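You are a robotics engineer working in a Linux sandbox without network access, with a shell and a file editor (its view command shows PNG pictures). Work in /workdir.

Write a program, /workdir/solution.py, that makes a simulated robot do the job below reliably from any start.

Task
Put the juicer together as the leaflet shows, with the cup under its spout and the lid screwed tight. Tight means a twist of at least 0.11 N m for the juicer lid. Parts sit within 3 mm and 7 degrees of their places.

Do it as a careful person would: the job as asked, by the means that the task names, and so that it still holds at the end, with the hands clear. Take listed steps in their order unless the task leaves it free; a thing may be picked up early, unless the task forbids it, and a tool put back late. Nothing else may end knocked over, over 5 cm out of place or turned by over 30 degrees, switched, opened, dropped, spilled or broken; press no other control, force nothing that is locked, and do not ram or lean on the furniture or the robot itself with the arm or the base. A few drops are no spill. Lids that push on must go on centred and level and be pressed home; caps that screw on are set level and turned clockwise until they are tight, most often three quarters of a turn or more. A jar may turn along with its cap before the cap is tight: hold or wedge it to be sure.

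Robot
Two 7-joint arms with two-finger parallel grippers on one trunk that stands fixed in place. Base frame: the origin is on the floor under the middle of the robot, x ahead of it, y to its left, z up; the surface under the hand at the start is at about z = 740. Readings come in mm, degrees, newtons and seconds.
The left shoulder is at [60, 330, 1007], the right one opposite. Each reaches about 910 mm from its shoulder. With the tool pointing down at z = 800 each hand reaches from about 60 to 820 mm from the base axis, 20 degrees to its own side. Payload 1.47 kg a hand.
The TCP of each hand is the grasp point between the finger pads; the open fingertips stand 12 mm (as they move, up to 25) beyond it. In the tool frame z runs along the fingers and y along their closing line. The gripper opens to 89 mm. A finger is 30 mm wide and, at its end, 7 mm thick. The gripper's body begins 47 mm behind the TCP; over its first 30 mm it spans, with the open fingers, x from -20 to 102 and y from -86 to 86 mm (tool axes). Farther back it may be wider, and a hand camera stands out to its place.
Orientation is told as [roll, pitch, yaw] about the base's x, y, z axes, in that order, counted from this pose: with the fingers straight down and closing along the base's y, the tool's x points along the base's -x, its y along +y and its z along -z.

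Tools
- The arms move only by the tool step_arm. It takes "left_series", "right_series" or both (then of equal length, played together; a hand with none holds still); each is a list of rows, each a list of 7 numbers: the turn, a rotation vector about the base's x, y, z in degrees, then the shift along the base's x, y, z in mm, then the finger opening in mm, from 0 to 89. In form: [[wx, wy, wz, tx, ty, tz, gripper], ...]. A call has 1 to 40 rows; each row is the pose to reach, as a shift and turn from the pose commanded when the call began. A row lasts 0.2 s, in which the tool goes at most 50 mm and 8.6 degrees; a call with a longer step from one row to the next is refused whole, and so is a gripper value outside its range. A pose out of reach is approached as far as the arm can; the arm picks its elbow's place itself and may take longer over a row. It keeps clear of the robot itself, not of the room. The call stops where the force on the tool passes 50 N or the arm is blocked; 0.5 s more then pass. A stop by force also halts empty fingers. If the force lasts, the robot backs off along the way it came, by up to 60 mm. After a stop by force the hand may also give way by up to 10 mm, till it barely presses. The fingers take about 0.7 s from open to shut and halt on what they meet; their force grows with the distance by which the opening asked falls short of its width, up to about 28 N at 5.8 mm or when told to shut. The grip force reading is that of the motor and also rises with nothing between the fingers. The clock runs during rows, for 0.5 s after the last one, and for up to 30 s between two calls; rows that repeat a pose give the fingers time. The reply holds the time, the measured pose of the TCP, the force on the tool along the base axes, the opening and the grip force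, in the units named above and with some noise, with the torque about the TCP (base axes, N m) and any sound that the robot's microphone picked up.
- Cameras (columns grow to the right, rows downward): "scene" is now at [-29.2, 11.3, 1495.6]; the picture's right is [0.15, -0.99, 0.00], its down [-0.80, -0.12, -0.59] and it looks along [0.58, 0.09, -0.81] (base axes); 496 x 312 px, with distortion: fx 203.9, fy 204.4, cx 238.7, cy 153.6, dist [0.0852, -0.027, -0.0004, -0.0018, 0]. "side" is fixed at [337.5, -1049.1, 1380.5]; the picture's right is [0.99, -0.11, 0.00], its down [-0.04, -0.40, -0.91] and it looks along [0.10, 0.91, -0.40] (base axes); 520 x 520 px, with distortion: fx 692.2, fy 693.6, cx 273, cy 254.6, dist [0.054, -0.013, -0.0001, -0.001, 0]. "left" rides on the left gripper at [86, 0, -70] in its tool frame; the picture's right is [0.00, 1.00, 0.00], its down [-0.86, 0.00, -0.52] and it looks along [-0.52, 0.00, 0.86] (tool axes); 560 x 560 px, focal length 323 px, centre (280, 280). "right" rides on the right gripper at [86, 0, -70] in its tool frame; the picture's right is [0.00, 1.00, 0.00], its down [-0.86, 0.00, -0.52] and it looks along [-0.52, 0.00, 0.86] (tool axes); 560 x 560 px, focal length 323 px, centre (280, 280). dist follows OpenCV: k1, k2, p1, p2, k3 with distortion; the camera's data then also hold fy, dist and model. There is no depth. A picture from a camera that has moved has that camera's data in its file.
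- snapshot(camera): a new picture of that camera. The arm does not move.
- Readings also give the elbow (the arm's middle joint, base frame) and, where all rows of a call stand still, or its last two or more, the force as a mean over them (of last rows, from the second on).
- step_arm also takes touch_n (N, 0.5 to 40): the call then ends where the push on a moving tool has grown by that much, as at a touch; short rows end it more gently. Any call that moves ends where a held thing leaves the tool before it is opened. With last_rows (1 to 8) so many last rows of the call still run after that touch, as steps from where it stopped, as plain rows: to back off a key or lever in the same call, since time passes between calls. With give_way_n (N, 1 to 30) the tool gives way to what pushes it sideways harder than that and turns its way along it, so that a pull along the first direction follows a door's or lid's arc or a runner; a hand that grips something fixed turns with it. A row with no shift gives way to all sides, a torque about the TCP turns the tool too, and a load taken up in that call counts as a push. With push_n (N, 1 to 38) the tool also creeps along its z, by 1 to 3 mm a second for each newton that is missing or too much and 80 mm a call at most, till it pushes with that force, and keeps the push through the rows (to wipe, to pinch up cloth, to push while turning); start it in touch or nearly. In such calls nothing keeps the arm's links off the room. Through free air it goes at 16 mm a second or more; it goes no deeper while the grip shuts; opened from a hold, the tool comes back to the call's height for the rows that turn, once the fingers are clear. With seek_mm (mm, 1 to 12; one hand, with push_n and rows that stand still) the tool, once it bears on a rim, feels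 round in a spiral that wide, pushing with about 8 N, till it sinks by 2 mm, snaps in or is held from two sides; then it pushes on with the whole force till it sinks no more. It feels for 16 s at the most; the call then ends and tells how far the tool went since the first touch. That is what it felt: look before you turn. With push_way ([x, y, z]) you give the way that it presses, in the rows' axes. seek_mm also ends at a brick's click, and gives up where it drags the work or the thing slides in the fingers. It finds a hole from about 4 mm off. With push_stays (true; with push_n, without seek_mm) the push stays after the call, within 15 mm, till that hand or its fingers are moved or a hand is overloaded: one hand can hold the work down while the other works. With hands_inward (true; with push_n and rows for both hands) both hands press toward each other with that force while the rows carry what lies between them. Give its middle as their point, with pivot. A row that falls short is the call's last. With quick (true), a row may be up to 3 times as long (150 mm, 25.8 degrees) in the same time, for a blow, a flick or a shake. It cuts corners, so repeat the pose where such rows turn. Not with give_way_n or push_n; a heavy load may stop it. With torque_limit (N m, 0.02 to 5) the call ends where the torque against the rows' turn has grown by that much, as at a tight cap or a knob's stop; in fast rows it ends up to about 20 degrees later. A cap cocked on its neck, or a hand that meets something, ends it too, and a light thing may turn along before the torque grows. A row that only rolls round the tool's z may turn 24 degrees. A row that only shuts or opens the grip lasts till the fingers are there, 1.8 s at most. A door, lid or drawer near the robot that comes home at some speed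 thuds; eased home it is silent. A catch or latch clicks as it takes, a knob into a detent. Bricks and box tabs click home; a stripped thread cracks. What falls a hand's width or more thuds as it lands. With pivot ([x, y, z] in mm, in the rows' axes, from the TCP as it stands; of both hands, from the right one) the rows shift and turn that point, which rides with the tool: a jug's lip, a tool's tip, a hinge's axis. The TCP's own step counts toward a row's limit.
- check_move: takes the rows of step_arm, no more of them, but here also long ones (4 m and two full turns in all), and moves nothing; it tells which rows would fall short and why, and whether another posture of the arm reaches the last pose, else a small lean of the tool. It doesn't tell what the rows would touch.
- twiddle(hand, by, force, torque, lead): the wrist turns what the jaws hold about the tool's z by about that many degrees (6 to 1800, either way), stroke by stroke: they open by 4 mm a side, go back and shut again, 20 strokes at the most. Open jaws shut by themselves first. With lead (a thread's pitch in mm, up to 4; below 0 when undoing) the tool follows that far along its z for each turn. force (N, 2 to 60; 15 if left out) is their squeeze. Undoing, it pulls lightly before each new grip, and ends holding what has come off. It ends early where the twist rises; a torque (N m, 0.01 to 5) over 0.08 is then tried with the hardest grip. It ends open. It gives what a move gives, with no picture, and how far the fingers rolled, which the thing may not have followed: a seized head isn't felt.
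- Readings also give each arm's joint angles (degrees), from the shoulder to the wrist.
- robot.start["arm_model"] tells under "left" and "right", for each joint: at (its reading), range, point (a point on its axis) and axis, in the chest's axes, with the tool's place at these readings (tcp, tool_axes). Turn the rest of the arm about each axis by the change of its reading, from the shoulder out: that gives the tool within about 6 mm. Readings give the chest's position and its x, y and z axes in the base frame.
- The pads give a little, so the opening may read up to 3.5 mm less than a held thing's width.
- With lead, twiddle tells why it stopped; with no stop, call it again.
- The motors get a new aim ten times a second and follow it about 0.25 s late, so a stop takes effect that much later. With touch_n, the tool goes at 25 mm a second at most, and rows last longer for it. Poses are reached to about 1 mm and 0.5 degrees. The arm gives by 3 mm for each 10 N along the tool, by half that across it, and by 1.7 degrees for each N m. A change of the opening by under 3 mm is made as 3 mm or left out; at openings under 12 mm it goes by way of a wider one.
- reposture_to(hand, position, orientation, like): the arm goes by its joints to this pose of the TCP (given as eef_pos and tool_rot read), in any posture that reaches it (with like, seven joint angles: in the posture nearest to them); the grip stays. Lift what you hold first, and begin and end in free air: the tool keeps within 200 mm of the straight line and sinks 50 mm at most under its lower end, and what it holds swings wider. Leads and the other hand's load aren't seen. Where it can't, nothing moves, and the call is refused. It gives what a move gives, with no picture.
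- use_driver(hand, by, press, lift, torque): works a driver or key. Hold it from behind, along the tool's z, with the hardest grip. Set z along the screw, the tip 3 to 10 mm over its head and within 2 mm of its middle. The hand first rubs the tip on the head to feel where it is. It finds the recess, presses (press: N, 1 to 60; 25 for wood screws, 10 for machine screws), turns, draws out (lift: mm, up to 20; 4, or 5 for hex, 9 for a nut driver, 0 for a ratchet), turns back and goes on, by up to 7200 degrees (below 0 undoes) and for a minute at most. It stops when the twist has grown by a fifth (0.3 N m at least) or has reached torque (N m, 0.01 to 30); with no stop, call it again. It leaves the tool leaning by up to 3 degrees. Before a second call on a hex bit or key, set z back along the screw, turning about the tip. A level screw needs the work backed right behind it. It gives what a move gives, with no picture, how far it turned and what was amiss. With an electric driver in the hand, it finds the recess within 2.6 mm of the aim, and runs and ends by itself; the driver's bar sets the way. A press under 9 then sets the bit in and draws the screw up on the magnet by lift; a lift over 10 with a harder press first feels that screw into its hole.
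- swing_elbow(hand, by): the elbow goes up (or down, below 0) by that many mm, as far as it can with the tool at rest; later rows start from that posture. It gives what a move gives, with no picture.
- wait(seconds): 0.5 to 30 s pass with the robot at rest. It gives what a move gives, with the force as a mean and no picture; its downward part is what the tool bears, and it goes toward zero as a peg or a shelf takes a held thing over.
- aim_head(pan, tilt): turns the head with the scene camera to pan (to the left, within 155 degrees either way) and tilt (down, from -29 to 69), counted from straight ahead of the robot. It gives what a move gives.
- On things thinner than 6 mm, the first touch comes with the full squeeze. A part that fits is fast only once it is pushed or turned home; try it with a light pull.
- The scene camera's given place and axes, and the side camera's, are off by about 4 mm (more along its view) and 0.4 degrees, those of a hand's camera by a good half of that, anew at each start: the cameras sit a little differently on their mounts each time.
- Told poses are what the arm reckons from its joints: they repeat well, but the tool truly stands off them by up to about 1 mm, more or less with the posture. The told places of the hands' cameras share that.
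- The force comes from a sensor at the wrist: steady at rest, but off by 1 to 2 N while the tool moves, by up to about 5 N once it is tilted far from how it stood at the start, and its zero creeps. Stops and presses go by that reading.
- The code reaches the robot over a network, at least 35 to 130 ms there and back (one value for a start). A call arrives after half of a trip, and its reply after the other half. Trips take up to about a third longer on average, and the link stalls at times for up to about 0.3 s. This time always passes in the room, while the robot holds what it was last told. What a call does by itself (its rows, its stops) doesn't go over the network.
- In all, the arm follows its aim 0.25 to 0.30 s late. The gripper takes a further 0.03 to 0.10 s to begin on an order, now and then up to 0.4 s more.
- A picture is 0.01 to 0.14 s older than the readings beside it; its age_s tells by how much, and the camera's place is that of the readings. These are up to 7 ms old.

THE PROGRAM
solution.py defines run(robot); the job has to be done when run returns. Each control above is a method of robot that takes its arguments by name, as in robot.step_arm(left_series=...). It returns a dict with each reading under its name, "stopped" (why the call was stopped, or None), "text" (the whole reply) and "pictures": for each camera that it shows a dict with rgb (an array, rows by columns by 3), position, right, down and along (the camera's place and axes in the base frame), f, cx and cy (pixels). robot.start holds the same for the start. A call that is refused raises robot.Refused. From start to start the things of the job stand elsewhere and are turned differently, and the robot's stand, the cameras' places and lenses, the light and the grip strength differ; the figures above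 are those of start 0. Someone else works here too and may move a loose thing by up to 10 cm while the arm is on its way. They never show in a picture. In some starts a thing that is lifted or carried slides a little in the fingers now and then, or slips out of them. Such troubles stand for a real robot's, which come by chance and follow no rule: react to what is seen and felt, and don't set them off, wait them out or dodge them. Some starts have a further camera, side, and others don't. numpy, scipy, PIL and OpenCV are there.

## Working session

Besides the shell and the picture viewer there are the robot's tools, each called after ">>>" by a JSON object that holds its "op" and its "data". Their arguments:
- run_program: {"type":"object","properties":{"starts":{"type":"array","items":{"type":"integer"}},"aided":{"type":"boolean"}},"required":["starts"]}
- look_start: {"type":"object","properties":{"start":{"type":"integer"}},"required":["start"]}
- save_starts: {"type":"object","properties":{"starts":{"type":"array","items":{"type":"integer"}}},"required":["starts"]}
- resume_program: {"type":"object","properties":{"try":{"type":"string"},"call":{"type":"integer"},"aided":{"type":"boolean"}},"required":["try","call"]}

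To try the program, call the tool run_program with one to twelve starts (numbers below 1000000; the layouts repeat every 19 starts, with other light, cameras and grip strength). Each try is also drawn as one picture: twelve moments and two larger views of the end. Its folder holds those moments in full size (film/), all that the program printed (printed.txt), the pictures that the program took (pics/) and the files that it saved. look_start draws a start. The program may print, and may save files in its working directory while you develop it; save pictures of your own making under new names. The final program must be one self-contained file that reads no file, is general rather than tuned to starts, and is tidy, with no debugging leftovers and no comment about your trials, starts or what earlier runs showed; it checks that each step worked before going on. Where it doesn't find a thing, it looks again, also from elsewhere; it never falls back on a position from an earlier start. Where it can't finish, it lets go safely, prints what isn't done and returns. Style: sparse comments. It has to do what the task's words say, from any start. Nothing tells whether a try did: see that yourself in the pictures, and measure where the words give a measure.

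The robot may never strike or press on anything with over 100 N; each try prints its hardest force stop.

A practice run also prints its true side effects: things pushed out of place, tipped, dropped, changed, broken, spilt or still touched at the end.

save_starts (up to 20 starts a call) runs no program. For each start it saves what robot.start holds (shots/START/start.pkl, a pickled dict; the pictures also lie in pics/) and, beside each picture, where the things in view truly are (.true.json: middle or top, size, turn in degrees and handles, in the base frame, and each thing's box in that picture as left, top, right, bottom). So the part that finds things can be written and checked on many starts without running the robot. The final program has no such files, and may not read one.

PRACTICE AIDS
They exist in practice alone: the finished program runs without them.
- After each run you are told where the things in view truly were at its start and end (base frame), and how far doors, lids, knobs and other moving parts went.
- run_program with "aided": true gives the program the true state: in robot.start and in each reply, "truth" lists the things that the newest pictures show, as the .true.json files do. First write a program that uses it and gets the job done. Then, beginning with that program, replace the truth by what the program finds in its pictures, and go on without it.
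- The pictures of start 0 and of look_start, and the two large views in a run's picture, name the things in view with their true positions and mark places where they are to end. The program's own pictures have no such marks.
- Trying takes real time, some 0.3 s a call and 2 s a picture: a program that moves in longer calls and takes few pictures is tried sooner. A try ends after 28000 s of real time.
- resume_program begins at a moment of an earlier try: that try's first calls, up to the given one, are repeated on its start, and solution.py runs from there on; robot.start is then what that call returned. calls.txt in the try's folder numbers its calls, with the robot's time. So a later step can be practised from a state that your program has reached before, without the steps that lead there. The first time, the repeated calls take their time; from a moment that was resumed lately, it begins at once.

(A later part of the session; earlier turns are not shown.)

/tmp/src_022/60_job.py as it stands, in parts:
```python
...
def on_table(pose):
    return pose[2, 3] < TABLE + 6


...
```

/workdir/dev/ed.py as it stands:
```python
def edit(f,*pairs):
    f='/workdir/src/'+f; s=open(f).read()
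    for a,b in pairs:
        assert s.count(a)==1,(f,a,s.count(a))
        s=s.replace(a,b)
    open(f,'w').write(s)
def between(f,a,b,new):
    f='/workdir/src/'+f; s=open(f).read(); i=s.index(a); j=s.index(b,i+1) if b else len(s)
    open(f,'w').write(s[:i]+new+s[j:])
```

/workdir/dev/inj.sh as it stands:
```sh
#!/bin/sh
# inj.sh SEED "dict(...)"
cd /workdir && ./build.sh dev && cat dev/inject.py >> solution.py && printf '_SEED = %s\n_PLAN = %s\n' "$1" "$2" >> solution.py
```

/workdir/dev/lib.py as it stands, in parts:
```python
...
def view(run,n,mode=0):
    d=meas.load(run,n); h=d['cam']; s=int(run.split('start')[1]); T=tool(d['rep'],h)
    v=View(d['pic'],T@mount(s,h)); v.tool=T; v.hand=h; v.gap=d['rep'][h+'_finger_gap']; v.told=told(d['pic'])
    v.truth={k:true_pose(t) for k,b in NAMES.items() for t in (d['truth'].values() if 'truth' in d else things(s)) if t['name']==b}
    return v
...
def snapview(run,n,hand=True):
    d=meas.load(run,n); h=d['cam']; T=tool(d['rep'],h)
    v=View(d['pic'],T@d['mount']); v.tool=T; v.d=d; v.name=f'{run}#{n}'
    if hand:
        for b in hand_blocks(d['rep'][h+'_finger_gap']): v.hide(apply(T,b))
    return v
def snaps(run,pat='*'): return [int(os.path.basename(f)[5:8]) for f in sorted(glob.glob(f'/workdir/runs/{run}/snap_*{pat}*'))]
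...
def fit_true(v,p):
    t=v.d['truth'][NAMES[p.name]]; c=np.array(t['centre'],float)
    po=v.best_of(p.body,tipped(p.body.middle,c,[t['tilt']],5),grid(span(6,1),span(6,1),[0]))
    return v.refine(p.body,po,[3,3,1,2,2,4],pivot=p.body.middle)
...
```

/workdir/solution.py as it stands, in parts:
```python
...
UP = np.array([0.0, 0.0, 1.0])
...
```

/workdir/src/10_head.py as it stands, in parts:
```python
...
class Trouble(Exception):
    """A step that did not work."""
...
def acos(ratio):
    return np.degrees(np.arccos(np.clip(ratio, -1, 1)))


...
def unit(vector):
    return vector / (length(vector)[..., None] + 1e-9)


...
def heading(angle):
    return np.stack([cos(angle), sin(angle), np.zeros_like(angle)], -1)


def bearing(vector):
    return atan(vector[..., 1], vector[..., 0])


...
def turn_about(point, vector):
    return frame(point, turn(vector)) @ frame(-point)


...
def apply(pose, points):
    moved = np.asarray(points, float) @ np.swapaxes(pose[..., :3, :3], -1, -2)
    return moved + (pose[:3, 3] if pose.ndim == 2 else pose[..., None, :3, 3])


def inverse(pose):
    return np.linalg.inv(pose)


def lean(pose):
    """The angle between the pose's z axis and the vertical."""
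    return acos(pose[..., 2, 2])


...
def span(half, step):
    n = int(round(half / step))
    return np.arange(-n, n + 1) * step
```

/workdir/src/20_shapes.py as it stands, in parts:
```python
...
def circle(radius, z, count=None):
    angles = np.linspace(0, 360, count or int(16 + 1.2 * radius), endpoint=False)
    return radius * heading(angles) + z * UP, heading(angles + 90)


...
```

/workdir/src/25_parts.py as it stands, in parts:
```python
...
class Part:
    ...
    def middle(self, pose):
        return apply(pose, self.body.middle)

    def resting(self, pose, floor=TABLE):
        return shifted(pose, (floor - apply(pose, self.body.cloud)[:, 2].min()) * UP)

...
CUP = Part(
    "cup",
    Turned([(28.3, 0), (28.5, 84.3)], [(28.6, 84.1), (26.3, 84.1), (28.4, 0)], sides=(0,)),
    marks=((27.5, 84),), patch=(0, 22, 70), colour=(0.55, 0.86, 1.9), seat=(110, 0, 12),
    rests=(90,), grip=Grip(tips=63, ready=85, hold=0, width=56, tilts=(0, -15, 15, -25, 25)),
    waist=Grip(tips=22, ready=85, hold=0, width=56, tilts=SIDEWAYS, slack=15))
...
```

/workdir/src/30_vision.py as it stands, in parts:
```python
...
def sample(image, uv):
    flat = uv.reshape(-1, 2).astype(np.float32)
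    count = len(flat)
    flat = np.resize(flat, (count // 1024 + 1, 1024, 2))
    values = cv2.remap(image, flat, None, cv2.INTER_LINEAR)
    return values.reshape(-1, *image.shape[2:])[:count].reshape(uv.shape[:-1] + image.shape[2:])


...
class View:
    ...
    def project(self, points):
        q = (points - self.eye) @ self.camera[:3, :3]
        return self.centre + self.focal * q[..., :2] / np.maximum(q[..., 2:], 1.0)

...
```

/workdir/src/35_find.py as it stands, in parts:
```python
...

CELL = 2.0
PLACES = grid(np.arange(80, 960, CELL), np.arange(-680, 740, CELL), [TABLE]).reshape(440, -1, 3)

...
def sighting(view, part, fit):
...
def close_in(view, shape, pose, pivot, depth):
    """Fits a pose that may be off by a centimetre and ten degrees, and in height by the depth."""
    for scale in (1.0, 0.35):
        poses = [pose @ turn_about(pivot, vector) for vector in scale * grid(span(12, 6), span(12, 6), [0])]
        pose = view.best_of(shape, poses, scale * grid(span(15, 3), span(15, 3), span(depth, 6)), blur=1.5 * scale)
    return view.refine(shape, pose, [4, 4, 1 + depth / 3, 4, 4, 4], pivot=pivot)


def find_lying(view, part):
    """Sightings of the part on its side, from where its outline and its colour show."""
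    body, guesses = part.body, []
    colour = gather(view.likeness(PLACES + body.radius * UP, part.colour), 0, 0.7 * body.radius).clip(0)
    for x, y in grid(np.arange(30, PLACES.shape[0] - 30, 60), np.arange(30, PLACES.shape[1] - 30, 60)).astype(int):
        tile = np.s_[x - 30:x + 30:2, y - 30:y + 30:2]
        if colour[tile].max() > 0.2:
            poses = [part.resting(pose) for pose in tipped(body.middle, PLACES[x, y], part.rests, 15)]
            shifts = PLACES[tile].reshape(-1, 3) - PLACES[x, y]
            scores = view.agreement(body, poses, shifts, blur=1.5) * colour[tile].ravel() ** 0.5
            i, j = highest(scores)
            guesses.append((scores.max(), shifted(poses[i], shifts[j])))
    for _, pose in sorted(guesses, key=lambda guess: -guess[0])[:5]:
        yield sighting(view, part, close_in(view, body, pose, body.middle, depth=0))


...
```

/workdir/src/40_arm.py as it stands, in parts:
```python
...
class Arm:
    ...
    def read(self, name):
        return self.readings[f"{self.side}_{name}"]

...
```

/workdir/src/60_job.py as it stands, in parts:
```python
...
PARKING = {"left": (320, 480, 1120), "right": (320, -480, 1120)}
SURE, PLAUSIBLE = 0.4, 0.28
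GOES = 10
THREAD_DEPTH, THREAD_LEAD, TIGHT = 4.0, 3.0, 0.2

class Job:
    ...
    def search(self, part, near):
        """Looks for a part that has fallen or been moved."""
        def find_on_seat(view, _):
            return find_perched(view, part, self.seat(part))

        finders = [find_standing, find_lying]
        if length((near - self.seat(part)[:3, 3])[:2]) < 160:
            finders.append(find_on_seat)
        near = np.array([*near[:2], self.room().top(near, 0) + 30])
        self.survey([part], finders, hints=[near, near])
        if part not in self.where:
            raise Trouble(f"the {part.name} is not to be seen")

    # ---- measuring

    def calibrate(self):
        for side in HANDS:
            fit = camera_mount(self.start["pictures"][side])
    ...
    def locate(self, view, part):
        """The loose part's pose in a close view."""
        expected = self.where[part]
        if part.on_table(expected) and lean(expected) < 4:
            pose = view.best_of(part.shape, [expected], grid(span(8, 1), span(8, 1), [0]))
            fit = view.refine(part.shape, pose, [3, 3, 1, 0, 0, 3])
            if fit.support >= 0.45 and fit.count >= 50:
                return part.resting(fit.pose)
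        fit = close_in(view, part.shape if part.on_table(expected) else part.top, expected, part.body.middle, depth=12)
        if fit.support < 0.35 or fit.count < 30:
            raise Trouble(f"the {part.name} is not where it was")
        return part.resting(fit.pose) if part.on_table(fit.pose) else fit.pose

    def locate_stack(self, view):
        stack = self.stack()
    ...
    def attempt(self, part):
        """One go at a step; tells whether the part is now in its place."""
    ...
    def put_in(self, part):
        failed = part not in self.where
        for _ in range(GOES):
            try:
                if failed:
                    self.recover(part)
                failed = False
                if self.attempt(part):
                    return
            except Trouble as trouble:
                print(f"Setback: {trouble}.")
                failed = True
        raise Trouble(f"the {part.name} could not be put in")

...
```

View /tmp/a.png

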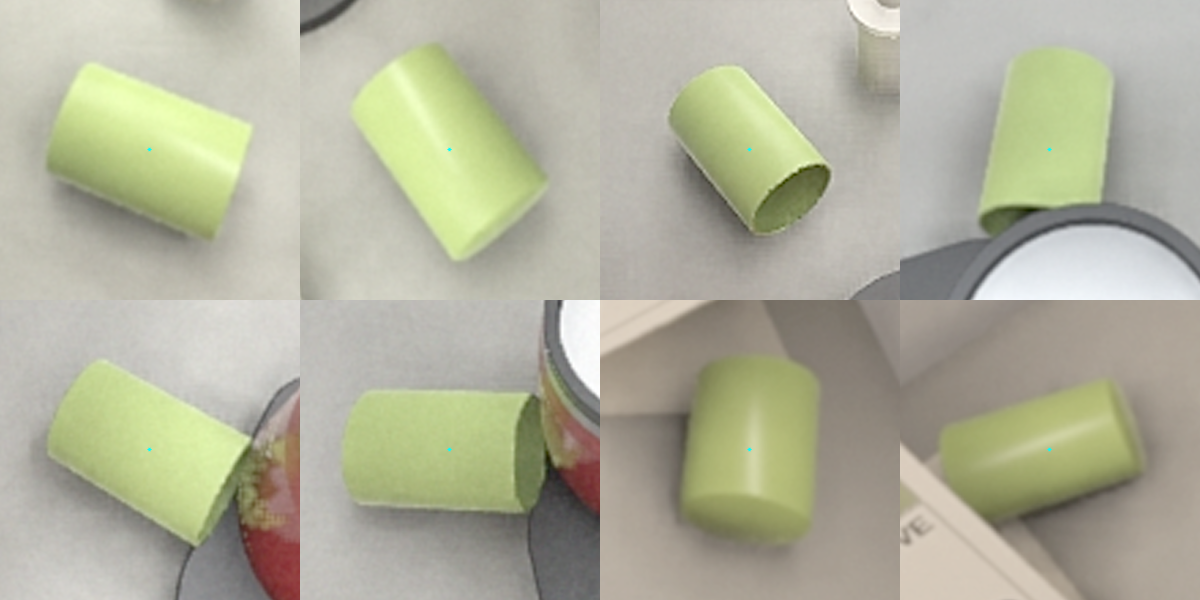

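```bash
cd /workdir && cat > /tmp/t3.py <<'E'
exec(open('/workdir/dev/lib.py').read())
for r in ('023_start3','023_start8','021_start7'):
  for n in snaps(r)[:40]:
    v=snapview(r,n); t=v.d['truth'].get('juice cup')
    if not t or t['tilt']<60 or t['centre'][2]>775 or sample(v.free,v.project(np.array([t['centre']],float)))[0]<.5: continue
    f=fit_true(v,CUP)
    if f.support<.6: continue
    pose=f.pose; eye=apply(inverse(pose),v.eye); z=84.3*(eye[2]>42)
    ang=90-acos(unit(eye-z*UP)@UP*(1 if z else -1))
    g=lambda P: np.median(sample(v.rgb,v.project(apply(pose,P)))[:,1])
    end=g(np.vstack([circle(r_,z)[0] for r_ in (8,16)])); wall=g(np.array([28*heading(bearing(eye)+a)+h*UP for a in (-50,-25,0,25,50) for h in (20,42,64)]))
    print(r,n,round(f.support,2),'ang',round(ang),round(end/wall,2), 'eye',v.eye.round(), (pose[:3,2]*(1 if z else -1)).round(1))
E
python /tmp/t3.py
```

```text
023_start3 6 0.92 ang -1 1.0 eye [ 599. -152. 1197.] [-0.6  0.8  0. ]
023_start3 7 0.81 ang 8 0.77 eye [ 539. -363. 1196.] [ 0.6 -0.8 -0. ]
023_start3 8 0.88 ang 44 0.42 eye [ 479.  485. 1201.] [-0.6  0.8 -0. ]
023_start3 9 0.85 ang 24 0.44 eye [ 476.   26. 1201.] [-0.6  0.8 -0. ]
023_start3 10 0.88 ang 18 0.35 eye [ 371. -134. 1202.] [-0.6  0.8 -0. ]
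023_start3 11 0.83 ang 35 0.47 eye [ 479.  205. 1201.] [-0.6  0.8  0. ]
023_start3 12 0.81 ang 10 0.78 eye [ 477. -444. 1195.] [ 0.6 -0.8 -0. ]
023_start3 14 0.84 ang 20 0.43 eye [ 482.  -17. 1196.] [-0.6  0.8 -0. ]
023_start3 15 0.93 ang -3 1.03 eye [ 462. -270. 1195.] [-0.6  0.8 -0. ]
023_start3 16 0.88 ang -1 0.92 eye [ 532. -202. 1195.] [-0.6  0.8  0. ]
023_start3 22 0.88 ang 41 0.43 eye [ 479.  485. 1271.] [-0.6  0.8 -0. ]
023_start3 23 0.88 ang 21 0.35 eye [ 352.  -98. 1238.] [-0.6  0.8 -0. ]
023_start3 24 0.87 ang -2 1.0 eye [ 619. -144. 1195.] [-0.6  0.8  0. ]
023_start3 25 0.9 ang -3 1.0 eye [ 486. -249. 1196.] [-0.6  0.8  0. ]
023_start3 26 0.85 ang 19 0.46 eye [ 490.  -23. 1195.] [-0.6  0.8 -0. ]
023_start3 27 0.9 ang 33 0.45 eye [ 479.  205. 1238.] [-0.6  0.8  0. ]
023_start3 28 0.81 ang 10 0.77 eye [ 479. -443. 1196.] [ 0.6 -0.8 -0. ]
023_start3 30 0.83 ang 20 0.44 eye [ 481.  -17. 1196.] [-0.6  0.8 -0. ]
023_start3 31 0.93 ang -3 1.03 eye [ 462. -271. 1196.] [-0.6  0.8 -0. ]
023_start3 32 0.91 ang -1 0.89 eye [ 533. -201. 1197.] [-0.6  0.8  0. ]
023_start3 38 0.85 ang 40 0.44 eye [ 479.  485. 1308.] [-0.6  0.8 -0. ]
023_start3 39 0.91 ang 30 0.48 eye [ 480.  206. 1308.] [-0.6  0.8 -0. ]
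023_start3 40 0.81 ang 10 0.77 eye [ 479. -442. 1196.] [ 0.6 -0.8 -0. ]
023_start8 6 0.61 ang 22 0.43 eye [ 426.   21. 1203.] [-1.   0.1  0.1]
023_start8 7 0.86 ang 6 0.5 eye [ 555.  216. 1201.] [-1.   0.1  0.1]
023_start8 8 0.89 ang 15 0.61 eye [ 480.  485. 1201.] [-1.   0.1  0.1]
023_start8 9 0.87 ang 16 0.46 eye [ 479.  206. 1201.] [-1.   0.1  0.1]
023_start8 10 0.85 ang 6 0.57 eye [ 479. -445. 1203.] [-1.   0.1  0.2]
023_start8 11 0.83 ang 10 0.64 eye [ 493. -163. 1203.] [-1.   0.1  0.1]
023_start8 14 0.84 ang 5 0.52 eye [ 534. -201. 1203.] [-1.   0.1  0.2]
023_start8 15 0.81 ang 15 0.53 eye [ 481.  115. 1202.] [-1.   0.1  0.1]
023_start8 16 0.94 ang 19 0.0 eye [ 459.  270. 1201.] [-1.   0.1  0.2]
023_start8 17 0.86 ang 9 0.52 eye [ 536.  200. 1201.] [-1.   0.1  0.1]
023_start8 18 0.93 ang -4 0.92 eye [ 656.   77. 1201.] [ 1.  -0.1 -0.2]
023_start8 19 0.95 ang -1 0.88 eye [ 601.  -21. 1201.] [-1.   0.1  0.2]
023_start8 20 0.8 ang 11 0.63 eye [ 501.  -47. 1238.] [-1.   0.1  0.2]
023_start8 21 0.95 ang 0 0.7 eye [ 614.  153. 1238.] [-1.   0.1  0.2]
023_start8 22 0.84 ang 14 0.6 eye [ 480.  486. 1237.] [-1.   0.1  0.1]
023_start8 23 0.85 ang 15 0.53 eye [ 480.  206. 1237.] [-1.   0.1  0.1]
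023_start8 24 0.81 ang 7 0.59 eye [ 479. -445. 1203.] [-1.   0.1  0.2]
023_start8 25 0.87 ang 9 0.67 eye [ 494. -163. 1203.] [-1.   0.1  0.1]
023_start8 28 0.75 ang 5 0.0 eye [ 534. -201. 1203.] [ 1.  -0.2  0.2]
023_start8 29 0.79 ang 15 0.54 eye [ 480.  114. 1238.] [-1.   0.1  0.1]
023_start8 30 0.86 ang 18 0.0 eye [ 460.  269. 1238.] [-1.   0.1  0.1]
023_start8 31 0.87 ang 9 0.5 eye [ 535.  200. 1238.] [-1.   0.1  0.1]
023_start8 32 0.91 ang -4 1.14 eye [ 638.   22. 1238.] [-1.   0.1  0.2]
023_start8 33 0.95 ang 0 0.81 eye [ 601.  -21. 1238.] [-1.   0.1  0.2]
023_start8 34 0.78 ang 11 0.64 eye [ 500.  -47. 1238.] [-1.   0.1  0.1]
023_start8 35 0.95 ang 0 0.78 eye [ 614.  153. 1238.] [-1.   0.1  0.2]
023_start8 36 0.82 ang 14 0.62 eye [ 480.  485. 1239.] [-1.   0.1  0.1]
023_start8 37 0.89 ang 15 0.5 eye [ 480.  205. 1238.] [-1.   0.1  0.1]
023_start8 38 0.83 ang 7 0.61 eye [ 479. -444. 1203.] [-1.   0.1  0.2]
023_start8 39 0.86 ang 10 0.68 eye [ 494. -163. 1203.] [-1.   0.1  0.1]
021_start7 15 0.83 ang 23 0.73 eye [ 591. -372. 1052.] [-0.4 -0.9 -0.1]
021_start7 20 0.66 ang 6 0.94 eye [ 208. -212. 1052.] [-0.2 -1.  -0. ]
021_start7 30 0.81 ang 4 1.09 eye [ 408. -195. 1052.] [-0.4 -0.9 -0.1]
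021_start7 37 0.87 ang 25 0.72 eye [ 479. -446. 1202.] [-0.4 -0.9 -0.1]
021_start7 40 0.72 ang 9 0.84 eye [ 460. -268. 1202.] [-0.4 -0.9 -0. ]
```

```bash
cd /workdir && sed -i 's/g=lambda P: .*/g=lambda P: np.median(sample(v.rgb,v.project(apply(pose,P))),axis=0)/; s/    print(r,n,round(f.support,2).*/    if ang>12: print(r,n,round(ang),(end\/wall).round(2),round((end[1]-end[2])\/(wall[1]-wall[2]),2),end,wall)/' /tmp/t3.py && python /tmp/t3.py | awk 'NR%2==1 || /start7/'
```

```text
023_start3 8 44 [0.41 0.42 0.36] 0.48 [54.132324 61.655273 28.597656] [133.0625  147.82031  79.03125]
023_start3 10 18 [0.34 0.35 0.3 ] 0.43 [59.44336  68.06299  32.041016] [172.42969 192.7461  108.55859]
023_start3 14 20 [0.43 0.43 0.37] 0.5 [64.234375 74.30762  34.03662 ] [150.32031 171.49219  91.31348]
023_start3 23 21 [0.34 0.35 0.29] 0.43 [55.78125  63.070312 29.264648] [162.78906 182.14062 102.60156]
023_start3 27 33 [0.44 0.45 0.39] 0.51 [67.94385  77.07422  36.870117] [154.52344  172.57031   94.203125]
023_start3 38 40 [0.44 0.44 0.39] 0.5 [61.80957  70.578125 33.901367] [141.98828 158.9375   86.17578]
023_start8 6 22 [0.48 0.43 0.77] -0.03 [78.93652 81.5293  84.12891] [164.33984 188.875   108.59375]
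023_start8 9 16 [0.45 0.46 0.44] 0.48 [68.9375  80.10547 42.56787] [153.58203 174.54102  95.9375 ]
023_start8 16 19 [0. 0. 0.] 0.0 [0. 0. 0.] [160.54297 179.66797  99.39844]
023_start8 23 15 [0.52 0.53 0.52] 0.56 [82.92676  96.47266  52.152344] [157.95996 180.93848 101.22949]
023_start8 30 18 [0. 0. 0.] 0.0 [0. 0. 0.] [187.72852 211.99512 116.82715]
023_start8 37 15 [0.49 0.5  0.5 ] 0.51 [83.32422  95.96875  52.578125] [170.06445 190.81055 106.1875 ]
021_start7 15 23 [0.76 0.73 0.75] 0.7 [97.7207   99.87109  52.705566] [129.25     137.25      69.956055]
021_start7 37 25 [0.74 0.72 0.74] 0.69 [ 98.918945 102.24951   54.04785 ] [133.28125 142.01172  72.625  ]
```

```bash
cd /workdir && cat > /tmp/e.py <<'E'
exec(open('/workdir/dev/ed.py').read())
edit('35_find.py',('''        yield sighting(view, part, close_in(view, body, pose, body.middle, depth=0))
''','''        seen = sighting(view, part, close_in(view, body, pose, body.middle, depth=0))
        yield tell_ends(view, seen) if part is CUP else seen
'''),('def find_lying(','''def tell_ends(view, seen):
    """The lying cup the right way round, its mouth being darker than its foot; in doubt if neither shows."""
    body, eye = CUP.body, apply(inverse(seen.pose), view.eye)
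    way = np.sign(eye[2] - body.middle[2])
    end = circle(body.radius / 2, (1 + way) * body.middle[2])[0]
    wall = body.middle + body.radius * heading(bearing(eye) + span(50, 10))
    end_green, wall_green = (np.median(sample(view.rgb, view.project(apply(seen.pose, points))) @ [0, 1, -1])
                             for points in (end, wall))
    if acos(way * unit(eye - end.mean(0))[2]) > 74 or end_green < 0.3 * wall_green:
        return replace(seen, merit=0.55 * seen.merit)
    if (end_green < 0.62 * wall_green) == (way > 0):
        return seen
    return replace(seen, pose=seen.pose @ turn_about(body.middle, (180, 0, 0)))


def find_lying('''))
edit('60_job.py',('''        if part not in self.where:
            raise Trouble(f"the {part.name} is not to be seen")

''','''
'''),('''                failed = False
                if self.attempt(part):
                    return
''','''                if part not in self.where:
                    print(f"The {part.name} is not to be seen.")
                    break
                failed = False
                if self.attempt(part):
                    return
'''))
E
python /tmp/e.py; cat > /tmp/t3.py <<'E'
exec(open('/workdir/dev/lib.py').read())
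for r,ns in (('023_start3',range(6,17)),('023_start8',range(6,18)),('021_start7',(37,40))):
  for n in ns:
    v=snapview(r,n); s=max(find_lying(v,CUP),key=lambda s:s.merit,default=None)
    if s: print(r,n,round(s.merit,2),CUP.middle(s.pose).round(),s.pose[:3,2].round(1))
E
python /tmp/t3.py; dev/inj.sh 1 "dict(cup=['tip',None,None],auger=['tip'],pusher=['tip'])"
```

```text
023_start3 6 0.35 [ 527. -245.  769.] [-0.6  0.8 -0. ]
023_start3 7 0.29 [ 527. -245.  769.] [-0.6  0.8  0. ]
023_start3 8 0.7 [ 527. -239.  768.] [-0.6  0.8 -0. ]
023_start3 9 0.64 [ 527. -243.  768.] [-0.6  0.8 -0. ]
023_start3 10 0.62 [ 525. -245.  768.] [-0.6  0.8 -0. ]
023_start3 11 0.65 [ 527. -243.  768.] [-0.6  0.8 -0. ]
023_start3 12 0.27 [ 527. -246.  769.] [-0.6  0.8  0. ]
023_start3 13 0.15 [ 493. -195.  769.] [ 0.5 -0.8 -0. ]
023_start3 14 0.61 [ 526. -244.  768.] [-0.6  0.8 -0. ]
023_start3 15 0.36 [ 527. -245.  769.] [ 0.6 -0.8  0. ]
023_start3 16 0.36 [ 526. -244.  769.] [ 0.6 -0.8 -0. ]
023_start8 6 0.31 [576.  65. 768.] [ 1.  -0.1 -0.1]
023_start8 7 0.35 [576.  63. 769.] [ 1.  -0.1 -0. ]
023_start8 8 0.43 [575.  59. 769.] [ 1.  -0.1 -0.1]
023_start8 9 0.4 [575.  63. 769.] [ 1.  -0.1 -0.1]
023_start8 10 0.36 [575.  70. 769.] [ 1.  -0.1 -0.1]
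023_start8 11 0.38 [576.  68. 769.] [-1.   0.1  0.1]
023_start8 12 0.18 [576.  65. 768.] [ 1.  -0.1  0.1]
023_start8 14 0.29 [575.  56. 768.] [ 1.  -0.1 -0.1]
023_start8 15 0.36 [575.  64. 769.] [ 1.  -0.1 -0.1]
023_start8 16 0.37 [576.  63. 769.] [ 1.  -0.1 -0.1]
023_start8 17 0.18 [561.  47. 769.] [ 0.1  1.  -0.1]
021_start7 37 0.68 [ 802. -246.  768.] [0.4 0.9 0.1]
021_start7 40 0.32 [ 800. -248.  768.] [0.4 0.9 0. ]
1515 lines
```

```bash
cd /workdir && cat > /tmp/e.py <<'E'
exec(open('/workdir/dev/ed.py').read())
between('35_find.py','def tell_ends','def find_lying','''def tell_ends(view, pose):
    """The lying cup's pose the right way round, if an end shows: its mouth is darker than its foot."""
    body, eye = CUP.body, apply(inverse(pose), view.eye)
    way = np.sign(eye[2] - body.middle[2])
    end = circle(body.radius / 2, (1 + way) * body.middle[2])[0]
    wall = body.middle + body.radius * heading(bearing(eye) + span(50, 10))
    end_green, wall_green = (np.median(sample(view.rgb, view.project(apply(pose, points))) @ [0, 1, -1])
                             for points in (end, wall))
    if acos(way * unit(eye - end.mean(0))[2]) > 77 or end_green < 0.3 * wall_green:
        return None
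    return pose if (end_green < 0.62 * wall_green) == (way > 0) else pose @ turn_about(body.middle, (180, 0, 0))


''')
edit('35_find.py',('''        yield tell_ends(view, seen) if part is CUP else seen
''','''        pose = tell_ends(view, seen.pose) if part is CUP else seen.pose
        yield replace(seen, merit=min(seen.merit, PLAUSIBLE)) if pose is None else replace(seen, pose=pose)
'''),('CELL = 2.0\n','SURE, PLAUSIBLE = 0.4, 0.28\nCELL = 2.0\n'))
edit('60_job.py',('SURE, PLAUSIBLE = 0.4, 0.28\n',''),('''        return part.resting(fit.pose) if part.on_table(fit.pose) else fit.pose

''','''        pose = part.resting(fit.pose) if part.on_table(fit.pose) else fit.pose
        told = tell_ends(view, pose) if part is CUP and lean(pose) > FALLEN else None
        return pose if told is None else told

'''))
E
python /tmp/e.py; python /tmp/t3.py | grep start8; dev/inj.sh 1 "dict(cup=['tip',None,None],auger=['tip'],pusher=['tip'])"
```

```text
023_start8 6 0.28 [576.  65. 768.] [ 1.  -0.1 -0.1]
023_start8 7 0.28 [576.  63. 769.] [ 1.  -0.1 -0. ]
023_start8 8 0.78 [575.  59. 769.] [ 1.  -0.1 -0.1]
023_start8 9 0.72 [575.  63. 769.] [-1.   0.1  0.1]
023_start8 10 0.28 [575.  70. 769.] [ 1.  -0.1 -0.1]
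023_start8 11 0.28 [576.  68. 769.] [-1.   0.1  0.1]
023_start8 12 0.28 [576.  65. 768.] [ 1.  -0.1  0.1]
023_start8 14 0.28 [582.  66. 768.] [-1.   0.3 -0.2]
023_start8 15 0.66 [575.  64. 769.] [-1.   0.1  0.1]
023_start8 16 0.28 [576.  63. 769.] [ 1.  -0.1 -0.1]
023_start8 17 0.28 [561.  47. 769.] [ 0.1  1.  -0.1]
1516 lines
```

>>> {"op": "run_program", "data": {"starts": [3,8,13,1,5,10,16,17], "aided": true}}

```text
start 3: the program ran to its end; ended at 270 s after 188 calls; force stops 0; side effects: none; picture: runs/024_start3/film.png
truly, at the start (base frame, mm): juicer motor middle [534.0, 56.0, 816.0], turned 2.0 degrees; juice cup middle [596.0, -308.0, 782.0], turned 89.0 degrees; juicer bowl middle [544.0, 294.0, 782.0], turned -62.0 degrees; wiper cage middle [326.0, 134.0, 768.0], turned -143.0 degrees; juicer sieve middle [658.0, -157.0, 774.0], turned -72.0 degrees; juicer auger middle [396.0, 384.0, 778.0], turned -170.0 degrees; food pusher middle [443.0, -322.0, 786.0], turned -90.0 degrees; juicer lid middle [425.0, -117.0, 783.0], turned -77.0 degrees
truly, at the end (base frame, mm): juicer motor middle [534.0, 56.0, 816.0], turned 2.0 degrees; juice cup middle [603.0, 59.0, 794.0], turned -30.0 degrees; juicer bowl middle [513.0, 60.0, 910.0], turned 17.0 degrees; wiper cage middle [326.0, 134.0, 768.0], turned -143.0 degrees; juicer sieve middle [658.0, -157.0, 774.0], turned -72.0 degrees; juicer auger middle [396.0, 384.0, 778.0], turned -170.0 degrees; food pusher middle [443.0, -322.0, 786.0], turned -90.0 degrees; juicer lid middle [425.0, -117.0, 783.0], turned -77.0 degrees; carrying handle middle [345.0, 635.0, 830.0], turned -90.0 degrees; lolly stick middle [395.0, 635.0, 809.0], turned -90.0 degrees; lolly stick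 middle [455.0, 635.0, 809.0], turned -90.0 degrees; lolly stick middle [515.0, 635.0, 809.0], turned -90.0 degrees; stick holder middle [470.0, 635.0, 780.0], turned -90.0 degrees; lolly stick middle [575.0, 635.0, 809.0], turned -90.0 degrees
The bowl sits 3.4 mm and 1 degrees off.
The bowl sits 7.1 mm and 4 degrees off.
The bowl sits 4.9 mm and 4 degrees off.
The bowl sits 5.3 mm and 4 degrees off.
Stopped: the bowl could not be put in.
Not in place: bowl, cage, sieve, auger, lid, pusher.
real 161 cpu 15

start 8: the program ran to its end; ended at 775 s after 417 calls; force stops 0; side effects: none; picture: runs/024_start8/film.png
truly, at the start (base frame, mm): juicer motor middle [466.0, 78.0, 816.0], turned 87.0 degrees; juice cup middle [632.0, 123.0, 782.0], turned -96.0 degrees; juicer bowl middle [591.0, 446.0, 782.0], turned 14.0 degrees; wiper cage middle [674.0, 246.0, 768.0], turned -97.0 degrees; juicer sieve middle [683.0, -116.0, 774.0], turned 78.0 degrees; juicer auger middle [419.0, 335.0, 778.0], turned 42.0 degrees; food pusher middle [521.0, -196.0, 786.0], turned 3.0 degrees; juicer lid middle [378.0, -216.0, 783.0], turned 142.0 degrees
truly, at the end (base frame, mm): juicer motor middle [466.0, 78.0, 816.0], turned 87.0 degrees; juice cup middle [470.0, 147.0, 794.0], turned -90.0 degrees; juicer bowl middle [466.0, 62.0, 902.0], turned 86.0 degrees; wiper cage middle [465.0, 37.0, 893.0], turned -121.0 degrees; juicer sieve middle [465.0, 37.0, 899.0], turned 94.0 degrees; juicer auger middle [465.0, 38.0, 907.0], turned 158.0 degrees; food pusher middle [464.0, 37.0, 1001.0], turned -179.0 degrees; juicer lid middle [465.0, 38.0, 977.0], turned -112.0 degrees; carrying handle middle [395.0, 685.0, 830.0], turned -90.0 degrees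; lolly stick middle [445.0, 685.0, 809.0], turned -90.0 degrees; lolly stick middle [505.0, 685.0, 809.0], turned -90.0 degrees; lolly stick middle [565.0, 685.0, 809.0], turned -90.0 degrees
Setback: the cup was dropped for practice.
Setback: the bowl slipped out of the fingers.
Setback: the auger slipped out of the fingers.
Setback: the auger was dropped for practice.
Setback: the pusher was dropped for practice.
Setback: the pusher slipped out of the fingers.
Setback: the left arm was stopped.
The juicer is assembled and its lid is tight.
real 492 cpu 108

start 13: the program ran to its end; ended at 583 s after 332 calls; force stops 0; side effects: none; picture: runs/024_start13/film.png
truly, at the start (base frame, mm): juicer motor middle [501.0, -38.0, 816.0], turned -167.0 degrees; juice cup middle [602.0, -413.0, 782.0], turned 34.0 degrees; juicer bowl middle [627.0, 241.0, 782.0], turned -171.0 degrees; wiper cage middle [407.0, 207.0, 768.0], turned 134.0 degrees; juicer sieve middle [572.0, -292.0, 774.0], turned -174.0 degrees; juicer auger middle [368.0, 346.0, 778.0], turned 100.0 degrees; food pusher middle [374.0, -343.0, 786.0], turned -133.0 degrees; juicer lid middle [370.0, -216.0, 783.0], turned -90.0 degrees
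truly, at the end (base frame, mm): juicer motor middle [501.0, -38.0, 816.0], turned -167.0 degrees; juice cup middle [435.0, -53.0, 794.0], turned 74.0 degrees; juicer bowl middle [517.0, -35.0, 902.0], turned -167.0 degrees; wiper cage middle [541.0, -29.0, 893.0], turned 117.0 degrees; juicer sieve middle [541.0, -29.0, 899.0], turned -150.0 degrees; juicer auger middle [541.0, -29.0, 907.0], turned -34.0 degrees; food pusher middle [541.0, -30.0, 1001.0], turned 134.0 degrees; juicer lid middle [541.0, -29.0, 978.0], turned 26.0 degrees; carrying handle middle [345.0, 585.0, 830.0], turned -90.0 degrees; lolly stick middle [395.0, 585.0, 809.0], turned -90.0 degrees; lolly stick middle [455.0, 585.0, 809.0], turned -90.0 degrees; lolly stick middle [515.0, 585.0, 809.0], turned -90.0 degrees; stick holder middle [470.0, 585.0, 780.0], turned -90.0 degrees; lolly stick middle [575.0, 585.0, 809.0], turned -90.0 degrees
Setback: the bowl is not where it was.
Setback: the auger slipped out of the fingers.
Setback: the pusher was dropped for practice.
The juicer is assembled and its lid is tight.
real 368 cpu 68

start 1: the program ran to its end; ended at 894 s after 483 calls; force stops 0; side effects: none; picture: runs/024_start1/film.png
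truly, at the start (base frame, mm): juicer motor middle [566.0, 142.0, 816.0], turned -8.0 degrees; juice cup middle [786.0, -247.0, 782.0], turned 17.0 degrees; juicer bowl middle [609.0, 394.0, 782.0], turned -88.0 degrees; wiper cage middle [461.0, 365.0, 768.0], turned 162.0 degrees; juicer sieve middle [639.0, -142.0, 774.0], turned -96.0 degrees; juicer auger middle [390.0, 148.0, 778.0], turned -159.0 degrees; food pusher middle [495.0, -260.0, 786.0], turned -57.0 degrees; juicer lid middle [379.0, -106.0, 783.0], turned 61.0 degrees
truly, at the end (base frame, mm): juicer motor middle [566.0, 142.0, 816.0], turned -8.0 degrees; juice cup middle [634.0, 132.0, 794.0], turned 26.0 degrees; juicer bowl middle [550.0, 144.0, 902.0], turned -10.0 degrees; wiper cage middle [527.0, 148.0, 893.0], turned 131.0 degrees; juicer sieve middle [526.0, 148.0, 899.0], turned -66.0 degrees; juicer auger middle [526.0, 148.0, 907.0], turned -148.0 degrees; food pusher middle [526.0, 147.0, 1001.0], turned -149.0 degrees; juicer lid middle [526.0, 148.0, 978.0], turned -180.0 degrees; carrying handle middle [395.0, 685.0, 830.0], turned -90.0 degrees; lolly stick middle [445.0, 685.0, 809.0], turned -90.0 degrees; lolly stick middle [505.0, 685.0, 809.0], turned -90.0 degrees; lolly stick middle [565.0, 685.0, 809.0], turned -90.0 degrees
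Setback: the cup slipped out of the fingers.
Setback: the auger slipped out of the fingers.
Setback: the pusher was dropped for practice.
Setback: the pusher slipped out of the fingers.
Setback: the pusher slipped out of the fingers.
The juicer is assembled and its lid is tight.
real 546 cpu 126

start 5: the program ran to its end; ended at 570 s after 322 calls; force stops 0; side effects: none; picture: runs/024_start5/film.png
truly, at the start (base frame, mm): juicer motor middle [559.0, 85.0, 816.0], turned 15.0 degrees; juice cup middle [679.0, -282.0, 782.0], turned -46.0 degrees; juicer bowl middle [701.0, 373.0, 782.0], turned 0.0 degrees; wiper cage middle [427.0, 283.0, 768.0], turned 99.0 degrees; juicer sieve middle [671.0, -151.0, 774.0], turned -103.0 degrees; juicer auger middle [481.0, 519.0, 778.0], turned 71.0 degrees; food pusher middle [513.0, -305.0, 786.0], turned 175.0 degrees; juicer lid middle [505.0, -155.0, 783.0], turned -59.0 degrees; napkin middle [567.0, -691.0, 757.0], its own corners [[593.0, -604.0, 741.0], [593.0, -728.0, 756.0], [601.0, -842.0, 741.0], [474.0, -628.0, 741.0]], 35% lying open; infuser lid middle [530.0, -960.0, 755.0], turned -90.0 degrees; tea infuser middle [690.0, -905.0, 777.0], turned -90.0 degrees
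truly, at the end (base frame, mm): juicer motor middle [559.0, 84.0, 816.0], turned 15.0 degrees; juice cup middle [626.0, 103.0, 794.0], turned -171.0 degrees; juicer bowl middle [543.0, 79.0, 902.0], turned 14.0 degrees; wiper cage middle [519.0, 74.0, 893.0], turned 71.0 degrees; juicer sieve middle [520.0, 74.0, 899.0], turned -110.0 degrees; juicer auger middle [520.0, 73.0, 907.0], turned 39.0 degrees; food pusher middle [520.0, 74.0, 1001.0], turned 163.0 degrees; juicer lid middle [520.0, 74.0, 977.0], turned 44.0 degrees; carrying handle middle [445.0, 685.0, 830.0], turned -90.0 degrees; lolly stick middle [495.0, 685.0, 809.0], turned -90.0 degrees; lolly stick middle [555.0, 685.0, 809.0], turned -90.0 degrees
Setback: the auger was dropped for practice.
Setback: the pusher slipped out of the fingers.
The juicer is assembled and its lid is tight.
real 348 cpu 52

start 10: the program ran to its end; ended at 575 s after 322 calls; force stops 0; side effects: none; picture: runs/024_start10/film.png
truly, at the start (base frame, mm): juicer motor middle [604.0, 83.0, 816.0], turned -112.0 degrees; juice cup middle [617.0, -264.0, 782.0], turned -42.0 degrees; juicer bowl middle [653.0, 359.0, 782.0], turned 138.0 degrees; wiper cage middle [432.0, 214.0, 768.0], turned -92.0 degrees; juicer sieve middle [583.0, -121.0, 774.0], turned -175.0 degrees; juicer auger middle [491.0, 359.0, 778.0], turned -139.0 degrees; food pusher middle [480.0, -159.0, 786.0], turned -88.0 degrees; juicer lid middle [407.0, -46.0, 783.0], turned -174.0 degrees
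truly, at the end (base frame, mm): juicer motor middle [603.0, 83.0, 816.0], turned -113.0 degrees; juice cup middle [577.0, 19.0, 794.0], turned -45.0 degrees; juicer bowl middle [609.0, 98.0, 902.0], turned -114.0 degrees; wiper cage middle [618.0, 120.0, 893.0], turned -97.0 degrees; juicer sieve middle [619.0, 120.0, 899.0], turned -159.0 degrees; juicer auger middle [619.0, 120.0, 907.0], turned 140.0 degrees; food pusher middle [619.0, 119.0, 1001.0], turned 66.0 degrees; juicer lid middle [619.0, 120.0, 977.0], turned -68.0 degrees; carrying handle middle [395.0, 685.0, 830.0], turned -90.0 degrees; lolly stick middle [445.0, 685.0, 809.0], turned -90.0 degrees; lolly stick middle [505.0, 685.0, 809.0], turned -90.0 degrees; lolly stick middle [565.0, 685.0, 809.0], turned -90.0 degrees
Setback: the auger was dropped for practice.
Setback: the pusher was dropped for practice.
The juicer is assembled and its lid is tight.
real 342 cpu 54

start 16: the program ran to its end; ended at 1171 s after 588 calls; force stops 7, the hardest at 68 N; side effects: none; picture: runs/024_start16/film.png
truly, at the start (base frame, mm): juicer motor middle [565.0, 17.0, 816.0], turned 101.0 degrees; juice cup middle [475.0, -158.0, 782.0], turned 174.0 degrees; juicer bowl middle [606.0, 239.0, 782.0], turned -86.0 degrees; wiper cage middle [400.0, 315.0, 768.0], turned 88.0 degrees; juicer sieve middle [595.0, -265.0, 774.0], turned 163.0 degrees; juicer auger middle [415.0, 441.0, 778.0], turned 88.0 degrees; food pusher middle [332.0, -21.0, 786.0], turned -161.0 degrees; juicer lid middle [341.0, -168.0, 783.0], turned 10.0 degrees
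truly, at the end (base frame, mm): juicer motor middle [566.0, 17.0, 816.0], turned 100.0 degrees; juice cup middle [553.0, 84.0, 794.0], turned -164.0 degrees; juicer bowl middle [568.0, 1.0, 902.0], turned 100.0 degrees; wiper cage middle [572.0, -23.0, 893.0], turned 61.0 degrees; juicer sieve middle [572.0, -23.0, 899.0], turned -175.0 degrees; juicer auger middle [573.0, -23.0, 907.0], turned 67.0 degrees; food pusher middle [573.0, -23.0, 1001.0], turned -109.0 degrees; juicer lid middle [572.0, -23.0, 977.0], turned 101.0 degrees; carrying handle middle [345.0, 635.0, 830.0], turned -90.0 degrees; lolly stick middle [395.0, 635.0, 809.0], turned -90.0 degrees; lolly stick middle [455.0, 635.0, 809.0], turned -90.0 degrees; lolly stick middle [515.0, 635.0, 809.0], turned -90.0 degrees; stick holder middle [470.0, 635.0, 780.0], turned -90.0 degrees; lolly stick middle [575.0, 635.0, 809.0], turned -90.0 degrees
Setback: the cup was dropped for practice.
Setback: the right arm was stopped.
Setback: the auger was dropped for practice.
Setback: the auger is not where it was.
Setback: the pusher was dropped for practice.
Setback: the left arm was stopped.
Setback: the left arm was stopped.
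Setback: the left arm was stopped.
Setback: the left arm was stopped.
Setback: the left arm was stopped.
Setback: the left arm was stopped.
The juicer is assembled and its lid is tight.
real 721 cpu 213

start 17: the program ran to its end; ended at 355 s after 183 calls; force stops 0; side effects: none; picture: runs/024_start17/film.png
truly, at the start (base frame, mm): juicer motor middle [611.0, 140.0, 816.0], turned -71.0 degrees; juice cup middle [454.0, -103.0, 782.0], turned 91.0 degrees; juicer bowl middle [532.0, 529.0, 782.0], turned 117.0 degrees; wiper cage middle [398.0, 207.0, 768.0], turned -61.0 degrees; juicer sieve middle [577.0, -76.0, 774.0], turned 169.0 degrees; juicer auger middle [407.0, 366.0, 778.0], turned -128.0 degrees; food pusher middle [693.0, -199.0, 786.0], turned 11.0 degrees; juicer lid middle [398.0, 52.0, 783.0], turned 83.0 degrees
truly, at the end (base frame, mm): juicer motor middle [611.0, 140.0, 816.0], turned -71.0 degrees; juice cup middle [219.0, -174.0, 28.0], turned -59.0 degrees; juicer bowl middle [532.0, 529.0, 782.0], turned 117.0 degrees; wiper cage middle [398.0, 207.0, 768.0], turned -61.0 degrees; juicer sieve middle [577.0, -76.0, 774.0], turned 169.0 degrees; juicer auger middle [407.0, 366.0, 778.0], turned -128.0 degrees; food pusher middle [693.0, -199.0, 786.0], turned 11.0 degrees; juicer lid middle [398.0, 52.0, 783.0], turned 83.0 degrees; carrying handle middle [395.0, 735.0, 830.0], turned -90.0 degrees; lolly stick middle [445.0, 735.0, 809.0], turned -90.0 degrees; lolly stick middle [505.0, 735.0, 809.0], turned -90.0 degrees
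Setback: the cup was dropped for practice.
Setback: the cup is not where it was.
The cup is not to be seen.
Stopped: the cup could not be put in.
Not in place: cup, bowl, cage, sieve, auger, lid, pusher.
real 191 cpu 39
```

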